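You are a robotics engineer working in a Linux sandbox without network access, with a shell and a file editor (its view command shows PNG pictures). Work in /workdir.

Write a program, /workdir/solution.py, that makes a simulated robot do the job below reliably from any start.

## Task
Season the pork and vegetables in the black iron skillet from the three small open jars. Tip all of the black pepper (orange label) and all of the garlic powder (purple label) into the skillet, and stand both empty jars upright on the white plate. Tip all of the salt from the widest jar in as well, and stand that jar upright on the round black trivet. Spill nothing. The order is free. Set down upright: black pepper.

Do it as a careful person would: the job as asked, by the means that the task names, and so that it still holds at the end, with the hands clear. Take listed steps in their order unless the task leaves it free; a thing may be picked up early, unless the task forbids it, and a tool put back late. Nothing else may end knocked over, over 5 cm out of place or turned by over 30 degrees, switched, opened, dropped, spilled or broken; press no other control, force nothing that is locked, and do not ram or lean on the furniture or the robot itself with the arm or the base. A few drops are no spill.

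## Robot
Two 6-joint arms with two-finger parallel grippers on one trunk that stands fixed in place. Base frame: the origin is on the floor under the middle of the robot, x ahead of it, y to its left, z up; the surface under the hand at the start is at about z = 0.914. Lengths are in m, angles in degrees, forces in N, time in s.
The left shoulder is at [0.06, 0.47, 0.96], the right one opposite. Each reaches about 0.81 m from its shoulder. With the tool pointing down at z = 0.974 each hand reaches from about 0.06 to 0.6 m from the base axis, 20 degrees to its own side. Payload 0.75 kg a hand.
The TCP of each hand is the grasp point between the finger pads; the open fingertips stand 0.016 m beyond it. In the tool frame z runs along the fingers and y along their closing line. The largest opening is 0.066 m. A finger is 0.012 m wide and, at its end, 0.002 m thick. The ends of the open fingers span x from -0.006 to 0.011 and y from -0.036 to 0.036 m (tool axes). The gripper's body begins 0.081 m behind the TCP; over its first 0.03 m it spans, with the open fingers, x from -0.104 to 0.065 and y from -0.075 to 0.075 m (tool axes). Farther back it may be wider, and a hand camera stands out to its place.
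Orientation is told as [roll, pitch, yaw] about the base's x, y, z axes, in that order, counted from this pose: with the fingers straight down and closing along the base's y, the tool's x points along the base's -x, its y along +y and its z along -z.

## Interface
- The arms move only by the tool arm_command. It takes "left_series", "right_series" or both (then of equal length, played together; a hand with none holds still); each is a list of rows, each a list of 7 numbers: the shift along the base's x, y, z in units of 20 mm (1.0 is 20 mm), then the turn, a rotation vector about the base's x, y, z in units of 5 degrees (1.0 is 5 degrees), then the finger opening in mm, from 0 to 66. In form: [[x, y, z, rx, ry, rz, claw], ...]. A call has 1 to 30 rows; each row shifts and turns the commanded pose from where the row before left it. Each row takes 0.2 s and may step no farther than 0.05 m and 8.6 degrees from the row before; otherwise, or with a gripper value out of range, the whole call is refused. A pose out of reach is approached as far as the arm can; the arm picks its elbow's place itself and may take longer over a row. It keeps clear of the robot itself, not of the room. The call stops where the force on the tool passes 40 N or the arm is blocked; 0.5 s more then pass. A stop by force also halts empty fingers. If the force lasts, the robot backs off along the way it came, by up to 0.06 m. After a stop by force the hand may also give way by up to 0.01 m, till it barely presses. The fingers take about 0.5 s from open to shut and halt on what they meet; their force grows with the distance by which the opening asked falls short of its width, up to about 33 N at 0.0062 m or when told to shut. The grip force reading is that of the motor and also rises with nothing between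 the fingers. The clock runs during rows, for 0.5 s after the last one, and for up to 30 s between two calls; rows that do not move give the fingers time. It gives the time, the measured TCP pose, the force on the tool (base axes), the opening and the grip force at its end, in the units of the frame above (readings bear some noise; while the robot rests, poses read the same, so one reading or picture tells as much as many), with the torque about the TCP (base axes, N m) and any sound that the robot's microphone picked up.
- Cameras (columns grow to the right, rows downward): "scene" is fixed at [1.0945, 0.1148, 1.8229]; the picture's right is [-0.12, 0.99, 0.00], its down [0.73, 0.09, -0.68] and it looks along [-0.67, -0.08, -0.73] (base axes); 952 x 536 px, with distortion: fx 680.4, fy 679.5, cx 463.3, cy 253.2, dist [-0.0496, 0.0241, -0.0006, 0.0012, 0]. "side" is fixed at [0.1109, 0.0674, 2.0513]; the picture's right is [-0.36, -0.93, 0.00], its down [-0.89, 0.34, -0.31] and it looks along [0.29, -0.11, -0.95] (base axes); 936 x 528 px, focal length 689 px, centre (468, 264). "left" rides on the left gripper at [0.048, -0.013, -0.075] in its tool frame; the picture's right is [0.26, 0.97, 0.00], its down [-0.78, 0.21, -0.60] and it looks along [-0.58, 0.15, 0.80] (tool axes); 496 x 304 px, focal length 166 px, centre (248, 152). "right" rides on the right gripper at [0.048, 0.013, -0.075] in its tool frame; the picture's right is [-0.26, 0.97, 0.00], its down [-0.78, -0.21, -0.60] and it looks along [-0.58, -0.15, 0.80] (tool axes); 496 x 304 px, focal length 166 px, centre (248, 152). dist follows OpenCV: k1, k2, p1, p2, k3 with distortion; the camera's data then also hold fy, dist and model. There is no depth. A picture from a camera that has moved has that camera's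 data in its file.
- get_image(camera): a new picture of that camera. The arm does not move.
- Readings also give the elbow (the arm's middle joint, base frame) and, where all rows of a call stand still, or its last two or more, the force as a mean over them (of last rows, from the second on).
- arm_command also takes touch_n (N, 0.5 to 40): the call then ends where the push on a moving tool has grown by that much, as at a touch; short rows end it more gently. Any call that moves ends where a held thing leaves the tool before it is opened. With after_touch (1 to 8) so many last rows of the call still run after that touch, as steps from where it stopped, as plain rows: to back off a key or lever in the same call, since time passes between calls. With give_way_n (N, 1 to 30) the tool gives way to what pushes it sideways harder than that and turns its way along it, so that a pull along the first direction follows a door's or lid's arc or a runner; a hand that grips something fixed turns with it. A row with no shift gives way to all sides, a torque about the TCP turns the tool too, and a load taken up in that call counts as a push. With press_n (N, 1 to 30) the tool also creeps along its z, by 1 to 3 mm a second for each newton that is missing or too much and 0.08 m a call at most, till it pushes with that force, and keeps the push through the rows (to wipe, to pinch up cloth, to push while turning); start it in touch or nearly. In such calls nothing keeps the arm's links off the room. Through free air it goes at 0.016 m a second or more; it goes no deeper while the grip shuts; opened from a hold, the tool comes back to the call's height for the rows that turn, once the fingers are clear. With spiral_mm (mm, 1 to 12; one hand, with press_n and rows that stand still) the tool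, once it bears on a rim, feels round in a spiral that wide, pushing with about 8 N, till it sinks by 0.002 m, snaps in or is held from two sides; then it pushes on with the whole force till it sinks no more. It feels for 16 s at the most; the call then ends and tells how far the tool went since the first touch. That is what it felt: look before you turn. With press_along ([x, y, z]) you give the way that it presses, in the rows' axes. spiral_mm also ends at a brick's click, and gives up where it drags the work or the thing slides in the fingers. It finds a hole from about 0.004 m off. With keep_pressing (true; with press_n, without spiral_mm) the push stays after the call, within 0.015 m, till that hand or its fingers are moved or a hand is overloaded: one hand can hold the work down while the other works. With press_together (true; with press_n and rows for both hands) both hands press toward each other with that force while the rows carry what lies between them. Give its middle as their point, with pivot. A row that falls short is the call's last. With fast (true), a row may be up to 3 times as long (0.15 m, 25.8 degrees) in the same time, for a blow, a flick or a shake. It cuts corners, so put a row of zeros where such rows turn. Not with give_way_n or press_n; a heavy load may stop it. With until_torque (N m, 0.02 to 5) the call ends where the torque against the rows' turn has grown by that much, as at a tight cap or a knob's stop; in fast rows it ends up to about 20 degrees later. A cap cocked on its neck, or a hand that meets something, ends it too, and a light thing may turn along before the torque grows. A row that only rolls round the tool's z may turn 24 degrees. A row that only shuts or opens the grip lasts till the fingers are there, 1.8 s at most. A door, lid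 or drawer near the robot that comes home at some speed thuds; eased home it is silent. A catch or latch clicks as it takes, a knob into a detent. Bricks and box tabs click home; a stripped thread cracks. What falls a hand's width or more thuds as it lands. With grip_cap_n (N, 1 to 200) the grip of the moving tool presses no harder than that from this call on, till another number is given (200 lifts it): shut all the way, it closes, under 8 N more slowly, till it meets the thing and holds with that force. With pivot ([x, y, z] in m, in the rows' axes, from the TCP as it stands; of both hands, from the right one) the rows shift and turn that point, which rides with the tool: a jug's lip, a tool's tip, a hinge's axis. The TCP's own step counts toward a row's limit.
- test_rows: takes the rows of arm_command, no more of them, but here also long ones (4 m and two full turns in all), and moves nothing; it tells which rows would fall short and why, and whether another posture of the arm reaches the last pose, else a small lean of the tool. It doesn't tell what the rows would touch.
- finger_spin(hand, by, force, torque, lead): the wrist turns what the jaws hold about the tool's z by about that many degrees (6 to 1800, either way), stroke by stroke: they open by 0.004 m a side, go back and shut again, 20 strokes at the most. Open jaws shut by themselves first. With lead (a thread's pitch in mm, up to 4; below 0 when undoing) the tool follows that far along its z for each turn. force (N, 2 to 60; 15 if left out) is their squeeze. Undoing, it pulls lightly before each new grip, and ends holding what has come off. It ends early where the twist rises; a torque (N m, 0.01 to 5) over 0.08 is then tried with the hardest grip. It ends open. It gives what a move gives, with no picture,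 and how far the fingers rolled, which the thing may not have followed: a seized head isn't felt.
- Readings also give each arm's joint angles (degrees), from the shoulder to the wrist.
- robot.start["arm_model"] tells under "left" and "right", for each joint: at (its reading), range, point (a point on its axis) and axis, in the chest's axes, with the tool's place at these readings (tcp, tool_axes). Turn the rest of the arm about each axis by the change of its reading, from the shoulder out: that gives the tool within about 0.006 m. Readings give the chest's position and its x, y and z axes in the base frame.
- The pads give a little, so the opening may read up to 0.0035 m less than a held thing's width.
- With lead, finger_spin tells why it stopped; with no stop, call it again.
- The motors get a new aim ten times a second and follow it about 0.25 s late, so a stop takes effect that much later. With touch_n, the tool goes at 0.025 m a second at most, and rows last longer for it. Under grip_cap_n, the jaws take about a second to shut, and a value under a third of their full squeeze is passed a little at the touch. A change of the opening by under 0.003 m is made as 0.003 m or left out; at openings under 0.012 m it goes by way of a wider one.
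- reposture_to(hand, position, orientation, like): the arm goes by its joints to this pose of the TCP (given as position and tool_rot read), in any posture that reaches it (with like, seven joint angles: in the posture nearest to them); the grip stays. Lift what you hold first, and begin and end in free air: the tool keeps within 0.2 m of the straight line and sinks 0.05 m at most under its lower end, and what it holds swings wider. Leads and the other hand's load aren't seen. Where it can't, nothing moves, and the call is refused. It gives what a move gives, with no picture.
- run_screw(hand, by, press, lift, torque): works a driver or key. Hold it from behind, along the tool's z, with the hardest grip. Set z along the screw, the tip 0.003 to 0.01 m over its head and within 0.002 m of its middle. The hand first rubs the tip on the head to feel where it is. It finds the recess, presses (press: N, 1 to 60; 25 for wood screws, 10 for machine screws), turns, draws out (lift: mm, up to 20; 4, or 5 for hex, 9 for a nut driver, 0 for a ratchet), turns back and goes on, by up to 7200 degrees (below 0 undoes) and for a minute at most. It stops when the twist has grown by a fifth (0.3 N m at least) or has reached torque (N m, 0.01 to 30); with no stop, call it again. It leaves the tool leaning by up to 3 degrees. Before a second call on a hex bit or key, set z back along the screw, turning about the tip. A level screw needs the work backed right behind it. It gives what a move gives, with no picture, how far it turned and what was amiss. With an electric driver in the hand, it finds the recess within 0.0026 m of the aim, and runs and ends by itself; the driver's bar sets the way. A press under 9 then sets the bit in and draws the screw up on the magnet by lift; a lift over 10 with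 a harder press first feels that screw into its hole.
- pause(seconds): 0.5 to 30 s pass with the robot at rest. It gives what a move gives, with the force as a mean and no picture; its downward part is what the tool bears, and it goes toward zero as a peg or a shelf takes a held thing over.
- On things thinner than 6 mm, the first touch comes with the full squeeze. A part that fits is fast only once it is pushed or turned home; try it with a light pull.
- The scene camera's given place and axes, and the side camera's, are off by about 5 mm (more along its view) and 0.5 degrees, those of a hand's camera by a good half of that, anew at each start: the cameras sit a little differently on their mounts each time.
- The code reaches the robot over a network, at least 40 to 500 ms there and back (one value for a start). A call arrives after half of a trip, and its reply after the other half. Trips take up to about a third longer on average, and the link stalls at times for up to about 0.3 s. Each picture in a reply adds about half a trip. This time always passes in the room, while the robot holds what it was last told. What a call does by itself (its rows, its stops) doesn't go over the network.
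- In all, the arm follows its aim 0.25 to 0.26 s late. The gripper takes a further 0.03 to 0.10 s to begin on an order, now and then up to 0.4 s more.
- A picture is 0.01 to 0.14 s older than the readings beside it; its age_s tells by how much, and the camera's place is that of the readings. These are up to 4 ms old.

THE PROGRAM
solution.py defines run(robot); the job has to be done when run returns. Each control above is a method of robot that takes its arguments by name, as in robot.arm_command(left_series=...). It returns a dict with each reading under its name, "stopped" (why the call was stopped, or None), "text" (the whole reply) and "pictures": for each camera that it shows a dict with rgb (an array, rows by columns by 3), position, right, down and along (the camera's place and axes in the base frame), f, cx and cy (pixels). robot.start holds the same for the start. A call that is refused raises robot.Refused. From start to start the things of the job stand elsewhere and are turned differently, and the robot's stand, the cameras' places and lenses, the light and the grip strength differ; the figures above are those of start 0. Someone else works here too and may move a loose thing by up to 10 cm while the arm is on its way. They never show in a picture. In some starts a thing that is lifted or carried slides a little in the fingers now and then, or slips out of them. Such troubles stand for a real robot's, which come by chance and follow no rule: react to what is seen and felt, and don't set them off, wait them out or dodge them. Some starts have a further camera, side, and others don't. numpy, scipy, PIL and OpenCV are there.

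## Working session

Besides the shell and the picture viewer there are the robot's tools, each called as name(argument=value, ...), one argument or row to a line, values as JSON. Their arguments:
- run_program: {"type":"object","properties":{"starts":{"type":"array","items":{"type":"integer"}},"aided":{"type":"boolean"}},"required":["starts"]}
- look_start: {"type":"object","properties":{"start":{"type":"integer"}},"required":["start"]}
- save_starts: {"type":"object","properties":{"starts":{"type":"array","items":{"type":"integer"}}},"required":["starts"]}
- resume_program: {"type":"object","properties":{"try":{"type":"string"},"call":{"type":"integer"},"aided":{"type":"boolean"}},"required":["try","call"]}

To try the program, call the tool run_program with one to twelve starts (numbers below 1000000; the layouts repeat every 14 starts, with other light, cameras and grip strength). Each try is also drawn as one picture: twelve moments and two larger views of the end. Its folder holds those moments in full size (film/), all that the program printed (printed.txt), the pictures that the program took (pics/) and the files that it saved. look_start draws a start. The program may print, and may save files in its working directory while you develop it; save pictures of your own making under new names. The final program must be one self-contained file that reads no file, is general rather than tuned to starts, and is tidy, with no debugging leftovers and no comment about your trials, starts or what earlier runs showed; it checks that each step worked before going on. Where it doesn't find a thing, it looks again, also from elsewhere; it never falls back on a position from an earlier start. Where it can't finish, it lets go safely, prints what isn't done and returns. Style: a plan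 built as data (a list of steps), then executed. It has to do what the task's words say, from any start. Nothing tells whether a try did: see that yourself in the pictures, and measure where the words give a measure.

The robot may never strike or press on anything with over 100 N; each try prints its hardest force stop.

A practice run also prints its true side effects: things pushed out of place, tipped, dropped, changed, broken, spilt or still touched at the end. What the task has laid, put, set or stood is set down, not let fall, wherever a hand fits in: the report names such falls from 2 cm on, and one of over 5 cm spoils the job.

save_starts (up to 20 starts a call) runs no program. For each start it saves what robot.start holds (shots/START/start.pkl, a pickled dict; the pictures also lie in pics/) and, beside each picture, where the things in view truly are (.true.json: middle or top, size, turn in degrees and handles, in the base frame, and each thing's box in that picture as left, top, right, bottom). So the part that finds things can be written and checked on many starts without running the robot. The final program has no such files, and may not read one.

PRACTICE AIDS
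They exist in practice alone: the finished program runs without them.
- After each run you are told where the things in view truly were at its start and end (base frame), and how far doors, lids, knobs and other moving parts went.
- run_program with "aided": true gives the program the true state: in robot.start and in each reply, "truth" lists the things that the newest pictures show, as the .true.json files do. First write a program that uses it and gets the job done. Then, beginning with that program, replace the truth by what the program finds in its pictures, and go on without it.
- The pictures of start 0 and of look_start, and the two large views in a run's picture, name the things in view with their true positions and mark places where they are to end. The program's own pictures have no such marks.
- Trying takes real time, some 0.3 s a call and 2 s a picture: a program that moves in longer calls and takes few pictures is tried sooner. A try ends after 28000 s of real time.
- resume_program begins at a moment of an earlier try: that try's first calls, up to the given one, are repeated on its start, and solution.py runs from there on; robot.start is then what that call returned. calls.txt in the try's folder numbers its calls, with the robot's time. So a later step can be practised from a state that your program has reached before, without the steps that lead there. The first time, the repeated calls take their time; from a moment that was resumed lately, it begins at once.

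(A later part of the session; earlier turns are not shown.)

```bash
cd /workdir; cat src/a_head.py src/b_vision.py
```

```text
"""Season the skillet from three open jars and stand the empty jars on plate and trivet.

The fixed cameras give a rough map of the counter. Each jar is then taken from the side
with the hand camera on top, so that the camera guides the grasp and looks into the held
jar. A roll of the wrist tips the jar over the skillet; it is set down by feel.
"""
from collections import Counter, deque
from dataclasses import dataclass
from itertools import product

import cv2
import numpy as np
from scipy.spatial.transform import Rotation

COUNTER_Z = 0.914
UP = np.array([0.0, 0.0, 1.0])
UPRIGHT = np.eye(3)                     # a stance: its third column runs from foot to rim
WORK_AREA = (0.22, 0.88, -0.60, 0.64)   # x from, x to, y from, y to


@dataclass(frozen=True)
class Kind:
    """A round thing. Heights count from its foot; the rim is the circle that is seen."""
    name: str
    radius: float
    height: float
    rim_radius: float
    rim_height: float
    floor: float = 0.0      # dishes: the height at which things rest on them
    colours: tuple = ()     # of a dish; of a jar's ring, label, label's inside, label's hem and grains


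# Colours are red, green and blue in percent of the counter's.
PEPPER = Kind("black pepper jar", 0.020, 0.086, 0.0176, 0.071, colours=(
    (33, 33, 33), (90, 68, 43), (43, 37, 29), (70, 55, 37), (28, 28, 28)))
GARLIC = Kind("garlic powder jar", 0.020, 0.086, 0.0176, 0.071, colours=(
    (58, 53, 76), (52, 46, 66), (39, 35, 46), (49, 43, 64), (64, 59, 47)))
SALT = Kind("salt jar", 0.027, 0.080, 0.0245, 0.066, colours=(
    (120, 122, 128), (90, 91, 95), (61, 63, 67), (37, 41, 49), (68, 72, 77)))
SKILLET = Kind("skillet", 0.130, 0.049, 0.129, 0.048, floor=0.006)
PLATE = Kind("plate", 0.100, 0.020, 0.0995, 0.019, floor=0.008, colours=(117, 120, 127))
TRIVET = Kind("trivet", 0.090, 0.018, 0.090, 0.014, floor=0.018, colours=(47, 47, 49))
JARS = (PEPPER, GARLIC, SALT)
DISHES = (SKILLET, PLATE, TRIVET)
DESTINATION = {PEPPER: PLATE, GARLIC: PLATE, SALT: TRIVET}
LABEL_HEIGHTS = (0.025, 0.031, 0.057)   # lower edge, top of the hem, upper edge
LABEL_ARC = 200


# ---------------------------------------------------------------- geometry

def turn(rotvec):
    return cv2.Rodrigues(np.asarray(rotvec, float))[0]


def rotvec_of(matrix):
    return Rotation.from_matrix(matrix).as_rotvec()


def heading(azimuth):
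    a = np.radians(azimuth)
    return np.array([np.cos(a), np.sin(a), 0.0])


def lying(azimuth):
    """The stance of a jar on its side, with its mouth toward the azimuth."""
    return np.column_stack([-UP, heading(azimuth + 90), heading(azimuth)])


def spokes(count):
    a = np.arange(count) * 2 * np.pi / count
    return np.stack([np.cos(a), np.sin(a), np.zeros(count)], axis=1)


def at_height(point, z):
    return np.array([point[0], point[1], z])


def apart(a, b):
    """Distance of two points as seen from above."""
    return float(np.hypot(a[0] - b[0], a[1] - b[1]))


# ---------------------------------------------------------------- vision

def ramp(value, low, high):
    return np.clip((value - low) / (high - low), 0.0, 1.0)


def ridge(inside, on, outside):
    """Near one where a line is brighter than both of its sides."""
    rise = 0.75 * np.minimum(on - inside, on - outside) + 0.125 * (2 * on - inside - outside)
    return np.clip(np.tanh(rise), -0.3, 1.0)


class View:
    """A picture with its camera. Colours are logarithms, relative to the counter's."""

    def __init__(self, picture):
        self.position = np.array(picture["position"], float)
        self.axes = np.array([picture["right"], picture["down"], picture["along"]], float)
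        self.focal = np.array([picture["f"], picture.get("fy", picture["f"])], float)
        self.middle = np.array([picture["cx"], picture["cy"]], float) - 0.5
        self.dist = picture.get("dist")
        self.rgb = np.asarray(picture["rgb"], np.float32)
        self.free = np.ones(self.rgb.shape[:2], np.float32)
        self.logs = np.log((self.rgb + 15) / (self.counter_colour() + 15)).astype(np.float32)
        self.light = self.logs.mean(axis=2)
        red, green, blue = np.moveaxis(cv2.GaussianBlur(self.logs, (0, 0), 0.7), 2, 0)
        self.warm = red - blue
        self.purple = np.minimum(red, blue) - green

    def counter_colour(self):
        points = Grid((0.35, 0.8, -0.45, 0.45), 0.008).points(COUNTER_Z)
        seen = self.sample(self.free, points) > 0.99
        colours = self.sample(self.rgb, points)[seen]
        if len(colours) < 100:
            colours = self.rgb.reshape(-1, 3)
        light = colours.sum(axis=1)
        return np.median(colours[light >= 0.6 * np.percentile(light, 80)], axis=0)

    def project(self, points):
        local = (np.asarray(points, float) - self.position) @ self.axes.T
        depth = np.maximum(local[..., 2], 1e-3)
        x, y = np.clip(local[..., 0] / depth, -9, 9), np.clip(local[..., 1] / depth, -9, 9)
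        if self.dist is not None:
            k1, k2, p1, p2, k3 = self.dist
            r2 = x * x + y * y
            gain = 1 + r2 * (k1 + r2 * (k2 + r2 * k3))
            x, y = (x * gain + 2 * p1 * x * y + p2 * (r2 + 2 * x * x),
                    y * gain + p1 * (r2 + 2 * y * y) + 2 * p2 * x * y)
        return np.stack([x, y], axis=-1) * self.focal + self.middle

    def rays(self, pixels):
        flat = (pixels - self.middle) / self.focal
        if self.dist is not None:
            r2 = (flat ** 2).sum(axis=-1, keepdims=True)
            flat = flat / (1 + r2 * (self.dist[0] + r2 * self.dist[1]))
        return flat @ self.axes[:2] + self.axes[2]

    def sample(self, image, points):
        """The image's values at a table of points in the room; zero outside the picture."""
        pixels = np.clip(self.project(points), -9, 9999).astype(np.float32)
        return cv2.remap(image, pixels[..., 0], pixels[..., 1], cv2.INTER_LINEAR)

    def hide(self, solids):
        """Marks the convex solids, each given by its corners, as blocking the view."""
        for corners in solids:
            corners = corners[(corners - self.position) @ self.axes[2] > 0.01]
            if len(corners) > 2:
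                hull = cv2.convexHull(self.project(corners).astype(np.int32))
                cv2.fillConvexPoly(self.free, hull, 0.0)

    def rim_image(self, kind):
        """An image in which the thing's rim is bright; one is a clear contrast."""
        if kind is PEPPER:
            return -self.logs.max(axis=2) / 0.3
        if kind is GARLIC:
            return (self.purple - self.warm) / 0.1
        if kind in (SALT, PLATE):
            return (self.light - 0.6 * self.warm) / 0.12
        return (-self.light - 2 * self.warm) / 0.4

    def tint_image(self, kind):
        """How well each pixel's colour fits the thing, from 0 to 1."""
        if kind is PEPPER:
            return ramp(self.warm, 0.15, 0.4)
        if kind is GARLIC:
            return ramp(self.purple, 0.03, 0.12) * ramp(-self.warm, 0.05, 0.2)
        if kind is SALT:
            return (ramp(-self.warm, 0.03, 0.12) * ramp(self.light, -1.2, -0.8)
                    * ramp(-self.purple, -0.1, -0.04))
        if kind is PLATE:
            return ramp(self.light - 1.5 * np.maximum(self.warm, -0.15), -0.1, 0.1)
        return ramp(-self.light - 2 * self.warm, 0.25, 0.55) * ramp(self.warm, -0.55, -0.4)


class Grid:
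    """Evenly spaced places in a rectangle of the counter."""

    def __init__(self, area, step):
        self.step = step
        self.x, self.y = np.meshgrid(np.arange(area[0], area[1], step),
                                     np.arange(area[2], area[3], step), indexing="ij")

    @classmethod
    def around(cls, point, reach, step):
        return cls((point[0] - reach, point[0] + reach, point[1] - reach, point[1] + reach), step)

    def points(self, z):
        return np.stack([self.x, self.y, np.full_like(self.x, z)], axis=-1)

    def shifted(self, layer, offset):
        """At each place, the layer's value at that offset from it."""
        move = np.float32([[1, 0, -offset[1] / self.step], [0, 1, -offset[0] / self.step]])
        return cv2.warpAffine(layer, move, layer.shape[::-1])

    def mean_within(self, layer, radius, inner=-1.0):
        span = np.arange(-int(radius / self.step), int(radius / self.step) + 1) * self.step
        distance = np.hypot(span[:, None], span[None, :])
        kernel = ((distance <= radius) & (distance > inner)).astype(np.float32)
        return cv2.filter2D(layer, -1, kernel / kernel.sum(), borderType=cv2.BORDER_CONSTANT)

    def distance_to(self, point):
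        return np.hypot(self.x - point[0], self.y - point[1])

    def widened(self, score, slack):
        """At each place, the best score within the slack of it."""
        size = 2 * int(slack / self.step) + 1
        return cv2.dilate(score, cv2.getStructuringElement(cv2.MORPH_ELLIPSE, (size, size)))

    def best(self, score):
        index = np.unravel_index(np.argmax(score), score.shape)
        return np.array([self.x[index], self.y[index]]), float(score[index])


def detail(logs, blur):
    """Brightness and two hues of a picture of colour logarithms, less their local mean."""
    red, green, blue = np.moveaxis(logs, 2, 0)
    channels = np.stack([(red + green + blue) / 3, 1.5 * (red - blue),
                         3.0 * ((red + blue) / 2 - green)], axis=2).astype(np.float32)
    return cv2.GaussianBlur(channels, (0, 0), 0.7) - cv2.GaussianBlur(channels, (0, 0), blur)


def draw_jar(view, jar, foot, stance, on_dish, corner, size):
    """How the jar would look in a window of the picture, for several turns of its label.

    A jar on the counter is drawn with grains, one on its dish is drawn empty.
    """
    columns, rows = np.meshgrid(np.arange(2 * size[0]), np.arange(2 * size[1]))
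    rays = view.rays(np.stack([columns, rows], axis=-1) / 2 - 0.25 + corner) @ stance
    eye = (view.position - foot) @ stance
    climb = np.copysign(np.maximum(np.abs(rays[..., 2]), 1e-3), rays[..., 2])
    drift = rays[..., :2] / climb[..., None]                    # sideways per unit of height
    base = eye[:2] - drift * eye[2]
    slope = np.maximum((drift ** 2).sum(axis=-1), 1e-9)
    nearest = -(base * drift).sum(axis=-1) / slope              # height of the closest approach

    def offset(height):
        return base + drift * height[..., None]

    def distance(low, high):
        return np.linalg.norm(offset(np.clip(nearest, low, high)), axis=-1)

    low, high = jar.rim_height - 0.0012, jar.rim_height + 0.0012
    widest = np.maximum(distance(low, low), distance(high, high))
    ring = (distance(low, high) < jar.rim_radius + 0.0014) & (widest > jar.rim_radius - 0.0014)
    grains = (distance(0.004, 0.018 if stance is UPRIGHT else 0.026) < jar.radius - 0.0035) & (not on_dish)
    dish = (distance(0, 0) < DESTINATION[jar].radius) & on_dish
    chord = np.sqrt(np.maximum(jar.radius ** 2 - distance(-9, 9) ** 2, 0) / slope)
    ring_colour, outside, inside, hem, grain_colour = np.float32(jar.colours) / 100
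    if stance is not UPRIGHT:       # the light from above then falls on the label, not on the ring
        ring_colour, outside, hem = 0.7 * ring_colour, 1.25 * outside, 1.25 * hem
    drawings = []
    for facing in spokes(8):
        picture = np.ones(chord.shape + (3,), np.float32)
        picture[dish] = np.float32(DESTINATION[jar].colours) / 100
        for height, colour, in_front in ((nearest + np.sign(climb) * chord, inside, False),
                                         (nearest - np.sign(climb) * chord, outside, True)):
            label = ((chord > 0) & (height > LABEL_HEIGHTS[0]) & (height < LABEL_HEIGHTS[2])
                     & (offset(height) @ facing[:2] > jar.radius * np.cos(np.radians(LABEL_ARC / 2))))
            if not in_front:
                picture[grains] = grain_colour
            picture[label] = colour
            picture[label & (height < LABEL_HEIGHTS[1])] = np.minimum(hem, colour)
        picture[ring] = ring_colour
        drawings.append(np.log(cv2.resize(picture, tuple(size), interpolation=cv2.INTER_AREA)))
    return drawings


def drawing_match(view, jar, grid, ground_z, stance=UPRIGHT):
    """At each place, how well a drawing of the jar with its middle there matches the picture."""
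    score = np.zeros(grid.x.shape, np.float32)
    middle_z = ground_z + (jar.height / 2 if stance is UPRIGHT else jar.radius)
    points = grid.points(middle_z)
    tile = max(int(0.17 * (view.position[2] - middle_z) / grid.step), 2)
    blur = 0.012 * view.focal[0] / np.linalg.norm(view.position - points.mean(axis=(0, 1)))
    picture = detail(view.logs, blur) * view.free[..., None]
    outline = np.concatenate([spokes(12) * (jar.radius + 0.003) + UP * z
                              for z in (0.0, jar.rim_height)]) @ stance.T
    for i in range(0, score.shape[0], tile):
        for j in range(0, score.shape[1], tile):
            part = points[i:i + tile, j:j + tile]
            if view.sample(view.free, part).max() < 1:
                continue
            middle = part.mean(axis=(0, 1))
            foot = middle - stance[:, 2] * jar.height / 2
            pixels = view.project(foot + outline)
            corner = np.floor(pixels.min(axis=0))
            size = (pixels.max(axis=0) - corner + 2).astype(int)
            corners = view.project(part) - view.project(middle) + corner
            first = np.floor(corners.min(axis=(0, 1))).astype(int)
            extent = np.ceil(corners.max(axis=(0, 1))).astype(int) - first + size + 1
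            if extent.max() > 300:
                continue
            window = cv2.warpAffine(picture, np.float32([[1, 0, -first[0]], [0, 1, -first[1]]]),
                                    tuple(extent))
            mask = np.zeros(size[::-1], np.float32)
            cv2.fillConvexPoly(mask, cv2.convexHull(np.int32(np.round(pixels - corner))), 1.0)
            energy = cv2.matchTemplate((window ** 2).sum(axis=2), mask, cv2.TM_CCORR)
            match = 0.0
            for drawing in draw_jar(view, jar, foot, stance, ground_z > COUNTER_Z, corner, size):
                pad = int(2 * blur) + 1
                drawing = np.pad(drawing, ((pad, pad), (pad, pad), (0, 0)))
                pattern = detail(drawing, blur)[pad:-pad, pad:-pad] * mask[..., None]
                own = (pattern ** 2).sum()
                match = np.maximum(match, cv2.matchTemplate(window, pattern, cv2.TM_CCORR)
                                   / np.sqrt(own * (np.maximum(energy, 0) + 0.1 * own)))
            at = (corners - first).astype(np.float32)
            score[i:i + tile, j:j + tile] = cv2.remap(match, at[..., 0], at[..., 1], cv2.INTER_LINEAR)
    return score


def tint_share(view, jar, grid, middle_z):
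    """At each place, how much more of the jar's colour lies there than round about."""
    tint = view.sample(view.tint_image(jar), grid.points(middle_z))
    return grid.mean_within(tint, jar.radius) - grid.mean_within(tint, 0.06, inner=0.045)


def jar_score(view, jar, grid, foot_z):
    """At each place, the evidence for that jar standing there: drawing, ring and colour."""
    layer = view.sample(view.rim_image(jar), grid.points(foot_z + jar.rim_height))
    ring = np.mean([ridge(*(grid.shifted(layer, spoke * (jar.rim_radius + step))
                            for step in (-0.0045, 0.0, 0.0045))) for spoke in spokes(24)], axis=0)
    share = tint_share(view, jar, grid, foot_z + jar.height / 2)
    floor = 0.25 if jar is SALT else 0.85   # the pale salt jar needs every cue
    return (drawing_match(view, jar, grid, foot_z)
            * (floor + (1 - floor) * ramp(cv2.dilate(ring, np.ones((3, 3))), 0.0, 0.5))
            * (floor + (1 - floor) * ramp(share, 0.0, 0.1)))


def dish_score(view, dish, grid, foot_z):
    """At each place, the evidence for that dish lying there: its outline and its colour."""
    points = grid.points(foot_z + dish.rim_height)
    layer, free = view.sample(view.rim_image(dish), points), view.sample(view.free, points)
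    edge, count, directions = 0.0, 0.0, spokes(48)
    for spoke in directions:
        inner, outer = spoke * (dish.rim_radius - 0.005), spoke * (dish.rim_radius + 0.005)
        seen = (grid.shifted(free, inner) > 0.99) & (grid.shifted(free, outer) > 0.99)
        edge = edge + np.tanh(grid.shifted(layer, inner) - grid.shifted(layer, outer)) * seen
        count = count + seen
    edge = edge / np.maximum(count, 0.4 * len(directions))
    share = (grid.mean_within(view.sample(view.tint_image(dish), points) * free, dish.radius)
             / np.maximum(grid.mean_within(free, dish.radius), 0.2))
    return (np.maximum(edge, 0.0) * ramp(share, 0.3, 0.7)).astype(np.float32)


def least_evidence(kind):
    return 0.2 if kind is SALT else 0.3 if kind in JARS else 0.4


def room_for(kind, grid, taken):
    """The places at which the other things leave room for this one."""
    allowed = grid.x > WORK_AREA[0] + kind.radius
    for other, foot in taken.items():
        if other is not kind and not (kind in JARS and other in (PLATE, TRIVET)):
            allowed &= grid.distance_to(foot) > 0.75 * (kind.radius + other.radius)
    return allowed


def locate(views, kind, foot_z, taken, near=None, reach=0.14):
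    """The foot of the thing by the views' joint evidence, or None if they don't show it.

    It is sought near its last place or all over the counter, but not where the taken
    places leave no room for it. A last place that is blocked from view stays valid.
    """
    step, margin = (0.002, 0.03) if kind in JARS else (0.004, kind.radius + 0.01)
    grid = Grid(WORK_AREA, step) if near is None else Grid.around(near, reach + margin, step)
    allowed = room_for(kind, grid, taken)
    scores = [(jar_score if kind in JARS else dish_score)(view, kind, grid, foot_z) * allowed
              for view in views]
    heights = (0.02, kind.rim_height) if kind in JARS else (kind.rim_height,)
    sights = [ramp(grid.mean_within(np.mean([view.sample(view.free, grid.points(foot_z + height))
                                             for height in heights], axis=0), kind.radius), 0.2, 0.8)
              for view in views]
    joint = (sum(sight * grid.widened(score, 0.012) for sight, score in zip(sights, scores))
             / np.maximum(sum(sights), 1))
    if near is not None:
        stayed = grid.distance_to(near) < 0.02
        joint = np.where(stayed, 1.2 * joint + 1.5 * least_evidence(kind) * ramp(-sum(sights), -1, 0),
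                         joint * (grid.distance_to(near) < reach))
    rough, evidence = grid.best(joint)
    if evidence < least_evidence(kind):
        return None
    spots = [grid.best(score * (grid.distance_to(rough) < 0.028)) for score in scores]
    spots = [(spot, score ** 2) for spot, score in spots if score > least_evidence(kind)]
    if not spots:
        return near if near is not None and apart(near, rough) < 0.02 else at_height(rough, foot_z)
    return at_height(np.average([s for s, _ in spots], axis=0, weights=[w for _, w in spots]), foot_z)


def locate_fallen(views, jar, taken, near):
    """The foot and the stance of the jar if it is seen lying, not standing, near that place."""
    grid = Grid.around(near, 0.15, 0.002)
    tint = np.max([tint_share(view, jar, grid, COUNTER_Z + jar.radius) for view in views], axis=0)
    weight = room_for(jar, grid, taken) * (0.5 + 0.5 * ramp(tint, 0.0, 0.15))

    def fit(stance, ground_z=COUNTER_Z):
        scores = [grid.widened(drawing_match(view, jar, grid, ground_z, stance), 0.006) for view in views]
        return (*grid.best(cv2.GaussianBlur(np.mean(scores, axis=0), (0, 0), 1.5) * weight), stance)

    middle, evidence, stance = max((fit(lying(azimuth)) for azimuth in range(0, 360, 10)),
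                                   key=lambda found: found[1])
    standing = max(fit(UPRIGHT, COUNTER_Z + floor)[1] for floor in (0.0, DESTINATION[jar].floor))
    if evidence < max(0.42, standing + 0.05):
        return None
    return at_height(middle, COUNTER_Z + jar.radius) - stance[:, 2] * jar.height / 2, stance


def fit_rim(view, kind, centre, reach, rise, axes=UPRIGHT):
    """Finds the middle of the thing's rim in space, its distance told by its size.

    The search goes so far sideways (reach) and along the rim's axis (rise) from the given
    centre; the rim lies in the plane of the first two axes. Gives the middle and a score.
    """
    image, circle = view.rim_image(kind), spokes(48) @ axes.T
    steps = (-0.003, -0.0008, 0.0008, 0.003) if kind in JARS else (-0.003, -0.001, 0.001, 0.003)
    for count, levels in ((int(reach / 0.0012), int(rise / 0.004)), (4, 3), (4, 3)):
        across = np.linspace(-reach, reach, 2 * count + 1)
        along = np.linspace(-rise, rise, 2 * levels + 1)
        sight = centre - view.position
        shifts = np.stack(np.meshgrid(across, across, along), axis=-1).reshape(-1, 3)
        centres = (centre + shifts[:, :2] @ axes[:, :2].T
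                   + shifts[:, 2:] * sight / (sight @ axes[:, 2]))
        rings = [centres[:, None] + circle * (kind.rim_radius + step) for step in steps]
        seen = view.sample(view.free, rings[-1]) > 0.99
        inside, inner, outer, outside = (view.sample(image, ring) / 2 for ring in rings)
        if kind in JARS:
            contrast = (ridge(inside, inner, outside) + ridge(inside, outer, outside)) / 2
        else:
            contrast = np.tanh((inside + inner - outer - outside) / 2)
        score = (contrast * seen).sum(axis=1) / np.maximum(seen.sum(axis=1), 0.35 * len(circle))
        centre = centres[np.argmax(score)]
        reach, rise = 1.3 * reach / count, 1.3 * rise / levels
    return centre, float(score.max())


def speckle(view, jar, foot, axis):
    """How grainy the jar's floor looks through its mouth: up to 0.5, and near 0 if it is bare."""
    slopes = cv2.cornerEigenValsAndVecs(view.light, 9, 3)[..., :2]
    grainy = slopes.min(axis=2) / (slopes.sum(axis=2) + 0.002)
    floor = foot + 0.01 * axis + spokes(16) * np.linspace(0.1, 0.5, 5)[:, None, None] * jar.radius
    return float(np.median(view.sample(grainy, floor)))
```

```bash
cd /workdir; cat src/c_arm.py src/d_plan.py
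```

```text
# ---------------------------------------------------------------- arms

# A pose is [x, y, z, azimuth, pitch, roll]: the fingers point along the azimuth and by the
# pitch below the level. A roll of 180 or -180 degrees puts the hand camera on top.
# Joints are [waist, upper arm's elevation, elbow's bend, forearm roll, wrist bend, wrist roll].

OPEN = 0.066
JOINT_LOW = np.radians([-120, 12, 38, -165, 14, -165])      # also keeps elbow and wrist bent
JOINT_HIGH = np.radians([120, 150, 160, 165, 120, 165])
STRETCHED = np.radians(12)      # the least bend of the elbow that is ever asked for
JOINT_PLAY = np.radians([0.12, 1.05, 0.55, 0.15, 0.15, 0.15])   # how far friction makes each lag
HAND_BALLS = np.array([                 # x, y, z in the tool frame, and radius
    (0, -0.055, -0.095, 0.025), (0, 0, -0.095, 0.025), (0, 0.055, -0.095, 0.025),
    (0, 0, -0.13, 0.035), (0, 0, -0.17, 0.035), (0, 0, -0.2, 0.035),
    (-0.05, 0, -0.125, 0.02), (-0.087, 0, -0.115, 0.028), (0.048, 0, -0.08, 0.024)])
FINGER_BALLS = np.array([               # y counts outward from the pad
    (0, 0.001, 0.012, 0.005), (0, 0.004, 0.0, 0.007), (0, 0.008, -0.014, 0.01),
    (0, 0.013, -0.03, 0.014), (0, 0.02, -0.055, 0.022)])
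FINGER_CORNERS = np.array([
    (0.009, -0.002, 0.019), (-0.008, -0.002, 0.019), (0.009, 0.006, 0.019), (0.018, 0.028, -0.025),
    (0.022, 0.048, -0.05), (0.02, 0.06, -0.07), (0.02, -0.002, -0.07), (-0.02, -0.002, -0.07),
    (-0.02, 0.06, -0.07)])
FINGER_EDGE = np.linspace((-0.0188, 0.0055, -0.03), (-0.0052, 0.0013, 0.01), 20)   # toward the gap
CUBE = np.array(list(product((-1, 1), repeat=3)))
ALONG_FOREARM = np.array([[0.0, 0, 1], [0, 1, 0], [-1, 0, 0]])     # tool axes with a straight wrist


class Setback(Exception):
    """A step did not work out. The remedy names steps to take before it is tried again."""

    def __init__(self, reason, remedy=()):
        super().__init__(reason)
        self.remedy = remedy


def pose_at(position, azimuth, pitch, roll):
    return np.array([*position, azimuth, pitch, roll], float)


def moved(pose, shift):
    return np.concatenate([pose[:3] + shift, pose[3:]])


def axes_of(pose):
    return Rotation.from_euler("ZYX", pose[3:], degrees=True).as_matrix() @ ALONG_FOREARM


def between(*poses):
    """Closely spaced poses on straight lines through the given ones."""
    dense = [poses[0]]
    for start, end in zip(poses, poses[1:]):
        count = max(np.linalg.norm(end[:3] - start[:3]) / 0.02, np.abs(end[3:] - start[3:]).max() / 6)
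        dense.extend(np.linspace(start, end, int(np.ceil(count)) + 1)[1:])
    return dense


def strain(joints):
    """By how many degrees the worst joint leaves its comfortable range."""
    return float(np.degrees(np.maximum(JOINT_LOW - joints, joints - JOINT_HIGH).max().clip(0)))


class Arm:
    """One arm: its kinematics, its shape, and moves that make up for the joints' friction."""

    def __init__(self, robot, side):
        self.robot, self.side, self.reading = robot, side, robot.start
        model = robot.start["arm_model"][side]
        shoulder, elbow, wrist = (np.array(model["point"][i]) for i in (1, 3, 5))
        self.shoulder = shoulder + robot.start["chest position"]
        self.upper, self.fore = np.linalg.norm(elbow - shoulder), np.linalg.norm(wrist - elbow)
        self.hand = np.linalg.norm(model["tcp"] - wrist)
        self.home = self.joints()
        self.lag = np.zeros(6)      # where each motor's aim stands within its play
        self.claw = OPEN            # the opening asked for
        self.aim = None             # the pose asked for last
        self.jar = None             # what the hand holds
        self.jar_foot = self.jar_axis = None    # the held jar, in the tool frame
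        self.sense = 1              # to which side of the arm's plane the hand points with it
        self.camera_errors = []     # how far the hand camera was seen to sit off its given place

    def position(self):
        return np.array(self.reading[self.side + "_position"], float)

    def axes(self):
        angles = self.reading[self.side + "_tool_rot"]
        return Rotation.from_euler("xyz", angles, degrees=True).as_matrix() * [-1, 1, -1]

    def pose(self):
        angles = Rotation.from_matrix(self.axes() @ ALONG_FOREARM.T).as_euler("ZYX", degrees=True)
        return pose_at(self.position(), *angles)

    def width(self):
        return self.reading[self.side + "_width"]

    def joints(self):
        return self.solve(self.position(), self.axes())

    def parked(self):
        return np.abs(self.joints() - self.home).max() < 0.1

    def bearing(self, point):
        return np.degrees(np.arctan2(point[1] - self.shoulder[1], point[0] - self.shoulder[0]))

    def solve(self, position, axes):
        """The joints for a place of the tool. Beyond reach the elbow's bend is negative."""
        x, y, z = position - self.hand * axes[:, 2] - self.shoulder
        cosine = (x * x + y * y + z * z - self.upper ** 2 - self.fore ** 2) / (2 * self.upper * self.fore)
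        bend = np.arccos(np.clip(cosine, -1, 1)) - 4 * max(cosine - 1, 0)
        waist = np.arctan2(y, x)
        elevation = np.arctan2(z, np.hypot(x, y)) + np.arctan2(
            self.fore * np.sin(bend), self.upper + self.fore * np.cos(bend))
        m = (turn((0, 0, waist)) @ turn((0, bend - elevation, 0))).T @ axes @ ALONG_FOREARM.T
        return np.array([waist, elevation, bend, np.arctan2(m[1, 0], -m[2, 0]),
                         np.arccos(np.clip(m[0, 0], -1, 1)), np.arctan2(m[0, 1], m[0, 2])])

    def route(self, *poses):
        return np.array([self.solve(pose[:3], axes_of(pose)) for pose in between(*poses)])

    def place(self, joints):
        """The tool's position and axes, and the elbow's position."""
        waist, elevation, bend, roll, wrist, spin = joints
        plane = turn((0, 0, waist))
        elbow = self.shoulder + self.upper * plane @ [np.cos(elevation), 0, np.sin(elevation)]
        forearm = plane @ turn((0, bend - elevation, 0))
        axes = forearm @ turn((roll, 0, 0)) @ turn((0, wrist, 0)) @ turn((spin, 0, 0)) @ ALONG_FOREARM
        return elbow + self.fore * forearm[:, 0] + self.hand * axes[:, 2], axes, elbow

    def balls(self, joints, opening):
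        """Hand and forearm as balls: rows of x, y, z, radius."""
        position, axes, elbow = self.place(joints)
        finger = FINGER_BALLS + [0, opening / 2, 0, 0]
        local = np.vstack([HAND_BALLS, finger, finger * [1, -1, 1, 1]])
        forearm = np.linspace(position - self.hand * axes[:, 2], elbow, 7)[1:]
        return np.vstack([np.column_stack([position + local[:, :3] @ axes.T, local[:, 3]]),
                          np.column_stack([forearm, np.full(len(forearm), 0.035)])])

    def jar_line(self, position=None, axes=None):
        """The foot and the axis of the held jar, with the tool at that place or as it stands."""
        if position is None:
            position, axes = self.position(), self.axes()
        return position + axes @ self.jar_foot, axes @ self.jar_axis

    def solids(self):
        """The corners of convex solids that cover the whole arm."""
        joints = self.joints()
        upper_arm = np.vstack([end + 0.035 * CUBE for end in (self.shoulder, self.place(joints)[2])])
        return [upper_arm, *self.jar_solids(),
                *(ball[:3] + ball[3] * CUBE for ball in self.balls(joints, self.width()))]

    def jar_solids(self):
        if self.jar is None:
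            return []
        foot, axis = self.jar_line()
        return [np.vstack([foot + axis * height + spokes(12) * (self.jar.radius + 0.003)
                           for height in (0.0, self.jar.rim_height)])]

    def on_finger(self, points, sense):
        """Where points given for a finger lie in the room."""
        return self.position() + (points + [0, self.width() / 2, 0]) * [1, sense, 1] @ self.axes().T

    def gauge_camera(self, view):
        """Notes how far the hand camera sits off its given place, by how it sees the open fingers."""
        span = np.arange(-0.007, 0.0071, 0.00035)
        shifts = np.array(list(product(span, span, [0.0])))
        moves = (shifts @ self.axes().T)[:, None]
        contrasts = []
        for sense in (1, -1):
            gap, finger = (view.sample(view.light, self.on_finger(FINGER_EDGE + [0, out, 0], sense) + moves)
                           for out in (-0.0008, 0.0008))
            contrasts.append(np.tanh(gap - finger).mean(axis=1))
        best = np.argmax(np.sum(contrasts, axis=0))
        if min(contrast[best] for contrast in contrasts) > 0.4:
            self.camera_errors.append(shifts[best])

    def look(self, past_jar=False):
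        """A view from the hand camera, with the fingers marked, and the held jar if it is in the way."""
        view = View(self.robot.get_image(camera=self.side)["pictures"][self.side])
        if self.width() > OPEN - 0.002:
            self.gauge_camera(view)
        if self.camera_errors:
            view.position -= self.axes() @ np.median(self.camera_errors, axis=0)
        view.hide([self.on_finger(FINGER_CORNERS, sense) for sense in (1, -1)])
        if past_jar:
            view.hide(self.jar_solids())
        return view

    def call(self, method, **arguments):
        try:
            self.reading = getattr(self.robot, method)(**arguments)
        except self.robot.Refused as refusal:
            raise Setback(f"the {self.side} arm refused a move: {refusal}") from None
        return self.reading

    def follow(self, route, speed):
        """Runs along the joint route, at so many metres a second at the most."""
        if route[:, 2].min() < STRETCHED:
            raise Setback(f"the goal is out of the {self.side} arm's reach")
        joints, rows = self.joints(), []
        position, axes, _ = self.place(joints + self.lag)
        for goal in route:
            self.lag = np.clip(self.lag + 8 * (goal - joints), -JOINT_PLAY, JOINT_PLAY)
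            next_position, next_axes, _ = self.place(goal + self.lag)
            shift, spin = next_position - position, np.degrees(rotvec_of(next_axes @ axes.T))
            count = int(max(np.linalg.norm(shift) / (0.2 * speed), np.linalg.norm(spin) / 8)) + 1
            rows += [[*map(float, shift / count / 0.02), *map(float, spin / count / 5),
                      self.claw * 1000]] * count
            joints, position, axes = goal, next_position, next_axes
        for first in range(0, len(rows), 30):
            self.call("arm_command", **{self.side + "_series": rows[first:first + 30]})
            if self.jar is not None and self.width() < self.jar.radius:
                lost, self.jar = self.jar, None
                raise Setback(f"the {lost.name} slipped out of the fingers")
            if self.reading["stopped"]:
                self.lag = np.zeros(6)
                raise Setback(f"the {self.side} arm was stopped: {self.reading['stopped']}")
        self.arrived(route[-1])

    def arrived(self, joints):
        position, axes, _ = self.place(joints)
        if (np.linalg.norm(self.position() - position) > 0.04
                or np.linalg.norm(rotvec_of(self.axes() @ axes.T)) > np.radians(10)):
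            raise Setback(f"the {self.side} arm fell short of its goal")

    def move(self, *poses, speed=0.12, within=None):
        """Goes in straight lines through the poses; corrects till it is within that of the last."""
        route = self.route(self.aim, *poses)
        self.follow(route[1:] if len(route) > 1 else route, speed)
        self.aim = poses[-1]
        for _ in range(3):
            if within is None or np.linalg.norm(self.position() - self.aim[:3]) <= within:
                break
            self.follow(route[-1:], speed)

    def set_claw(self, *openings):
        self.claw = openings[-1]
        rows = [[0.0] * 6 + [opening * 1000] for opening in (*openings, self.claw, self.claw)]
        self.call("arm_command", **{self.side + "_series": rows})



# ---------------------------------------------------------------- planning of moves

# The planner weighs risks: touching one thing counts as 1, and staying ROOM clear of it as 0.
ROOM = 0.03
GRIP_PITCHES = ((0.0, 50), (0.06, 44))          # price, pitch
FALLEN_PITCHES = ((0.0, 46), (0.2, 50))
GRIP_DEPTHS = ((0.0, 0.03), (0.25, 0.02))       # price, depth of the grip under the jar's ring
SLEWS = (13, 19, 26, 34, 44)    # the hand stays this far off the arm's plane, so the wrist stays bent
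CARRY_Z = 1.07
PLATE_SPOT = 0.036              # each of the two jars stands this far from the plate's middle
THROW = 0.036                   # how far the grains fly on beyond the jar's mouth
TIPPING = ((0, 0), (40, 13), (75, 29), (110, 42), (140, 53), (172, 64))     # roll, fall in pitch


def nearness(gap):
    return max(1 - gap / ROOM, 0.0) ** 2


def crowding(balls, places):
    """The risk that the balls touch the things at their places."""
    total = 0.0
    for kind, foot in places.items():
        out = np.hypot(balls[:, 0] - foot[0], balls[:, 1] - foot[1]) - kind.radius
        if kind is SKILLET:
            out = np.maximum(out, -0.025 - out)
        up = balls[:, 2] - foot[2] - kind.height
        gap = np.where((out > 0) & (up > 0), np.hypot(out, up), np.maximum(out, up))
        total += nearness((gap - balls[:, 3]).min())
    return total


def risk(arm, route, places, opening, carrying=False):
    """The risk of touching things along the joint route, or of straining the joints."""
    balls = np.vstack([arm.balls(joints, opening) for joints in route])
    total = (crowding(balls, places) + nearness((balls[:, 2] - balls[:, 3]).min() - COUNTER_Z)
             + strain(route) / 25)
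    if carrying:
        lines = [arm.jar_line(*arm.place(joints)[:2]) for joints in route]
        total += crowding(np.array([[*(foot + axis * height), arm.jar.radius] for foot, axis in lines
                                    for height in (0.015, 0.04, 0.06)]), places)
    return total


def others(places, kind):
    return {other: foot for other, foot in places.items() if other is not kind}


def backed_off(pose, distance):
    return moved(pose, -distance * axes_of(pose)[:, 2])


def grips(arm, jar, foot, stance):
    """Prices and poses of the hand at a jar in that place, counted from the jar's foot."""
    if stance is not UPRIGHT:       # the usual grip, turned over with the jar
        axis = stance[:, 2]
        for (price, pitch), (extra, depth) in product(FALLEN_PITCHES, GRIP_DEPTHS):
            yield price + extra, pose_at(axis * (jar.rim_height - depth) + UP * 0.002,
                                         np.degrees(np.arctan2(-axis[1], -axis[0])), pitch, 0)
    elif arm.jar is jar:
        pitch = np.degrees(np.arcsin(-arm.jar_axis[2]))
        for slew in SLEWS:
            pose = pose_at(np.zeros(3), arm.bearing(foot) + arm.sense * slew, pitch, arm.sense * 180)
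            yield 0.003 * abs(slew - 19), moved(pose, -axes_of(pose) @ arm.jar_foot)
    else:
        for (price, pitch), (extra, depth), slew, sense in product(GRIP_PITCHES, GRIP_DEPTHS, SLEWS, (1, -1)):
            pose = pose_at(UP * (jar.rim_height - depth), arm.bearing(foot) + sense * slew, pitch, sense * 180)
            yield price + extra + 0.003 * abs(slew - 19), backed_off(pose, -0.003)


def best_grip(arm, jar, foot, places, stance=UPRIGHT):
    """The risk and the pose, counted from the jar's foot, of the best way in and out around it."""
    least, best = np.inf, None
    for price, grip in sorted(grips(arm, jar, foot, stance), key=lambda choice: choice[0]):
        if price < least:
            pose = moved(grip, foot)
            total = price + risk(arm, arm.route(backed_off(pose, 0.07), pose), others(places, jar), OPEN)
            if total < least:
                least, best = total, grip
    return least, best


def best_spot(arm, jar, dish, places, follower=None):
    """The risk and the offset from the dish's foot of the best place for a jar on it.

    A jar that is to follow has to stay easy to reach, and needs the opposite place.
    """
    def value(offset):
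        spot = places[dish] + offset
        total = best_grip(arm, jar, spot, places)[0]
        total += sum(3 * nearness(apart(spot, foot) - jar.radius - kind.radius)
                     for kind, foot in others(places, jar).items() if kind in JARS)
        if follower is not None:
            later = {**places, jar: spot}
            total += best_grip(arm, follower, places[follower], later)[0]
            total += best_grip(arm, follower, places[dish] + offset * [-1, -1, 1], later)[0]
        return total

    offsets = (spokes(12) * PLATE_SPOT if dish is PLATE else np.zeros((1, 3))) + UP * dish.floor
    return min(((value(offset), offset) for offset in offsets), key=lambda choice: choice[0])


def within_reach(arm, pose):
    """The pose, drawn toward the shoulder as far as the elbow needs."""
    for _ in range(30):
        if arm.route(pose)[0][2] >= JOINT_LOW[2]:
            break
        pose = moved(pose, -0.005 * heading(arm.bearing(pose)))
    return pose


def landing(arm, pose):
    """Where the grains come down that leave the held jar in this pose."""
    foot, axis = arm.jar_line(pose[:3], axes_of(pose))
    lean = axis * [1, 1, 0]
    return at_height(foot + axis * arm.jar.rim_height + THROW * lean / max(np.linalg.norm(lean), 0.6), COUNTER_Z)


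def best_tipping(arm, places):
    """Poses that roll the held jar from upright to mouth down over the skillet."""
    bearing = arm.bearing(places[SKILLET])
    upright = np.degrees(np.arcsin(-arm.jar_axis[2]))

    def poses(slew, short, extra):
        target = places[SKILLET] - short * heading(bearing)
        level = [pose_at(UP * (CARRY_Z + extra), bearing + arm.sense * slew, upright - fall,
                         arm.sense * (180 - roll)) for roll, fall in TIPPING]
        return [within_reach(arm, moved(pose, target - landing(arm, pose))) for pose in level]

    def value(choice):
        slew, _, extra = choice
        tipping = poses(*choice)
        return (risk(arm, arm.route(*tipping)[::2], places, arm.width(), carrying=True) + 6 * extra
                + 0.003 * slew + 100 * apart(landing(arm, tipping[-2]), places[SKILLET]) ** 2)

    return poses(*min(product((15, 22, 30), (0.0, 0.02, 0.04), (0.0, 0.02, 0.04)), key=value))


def best_swing(arm, goal, places):
    """A joint route to the goal, arched upward as far as the things beneath require."""
    start = arm.joints()
    share = np.linspace(0, 1, int(np.degrees(np.abs(goal - start).max()) / 3) + 4)
    share = (share - 0.08 * np.sin(2 * np.pi * share))[:, None]
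    arch = np.minimum(np.minimum(share, 1 - share) * 5, 1) * np.eye(6)[1]
    routes = [start + share * (goal - start) + arch * np.radians(lift) for lift in (0, 4, 8, 14)]
    risks = [risk(arm, route[1:-1], places, arm.width(), arm.jar is not None) + 0.02 * index
             for index, route in enumerate(routes)]
    return routes[int(np.argmin(risks))][1:]
```

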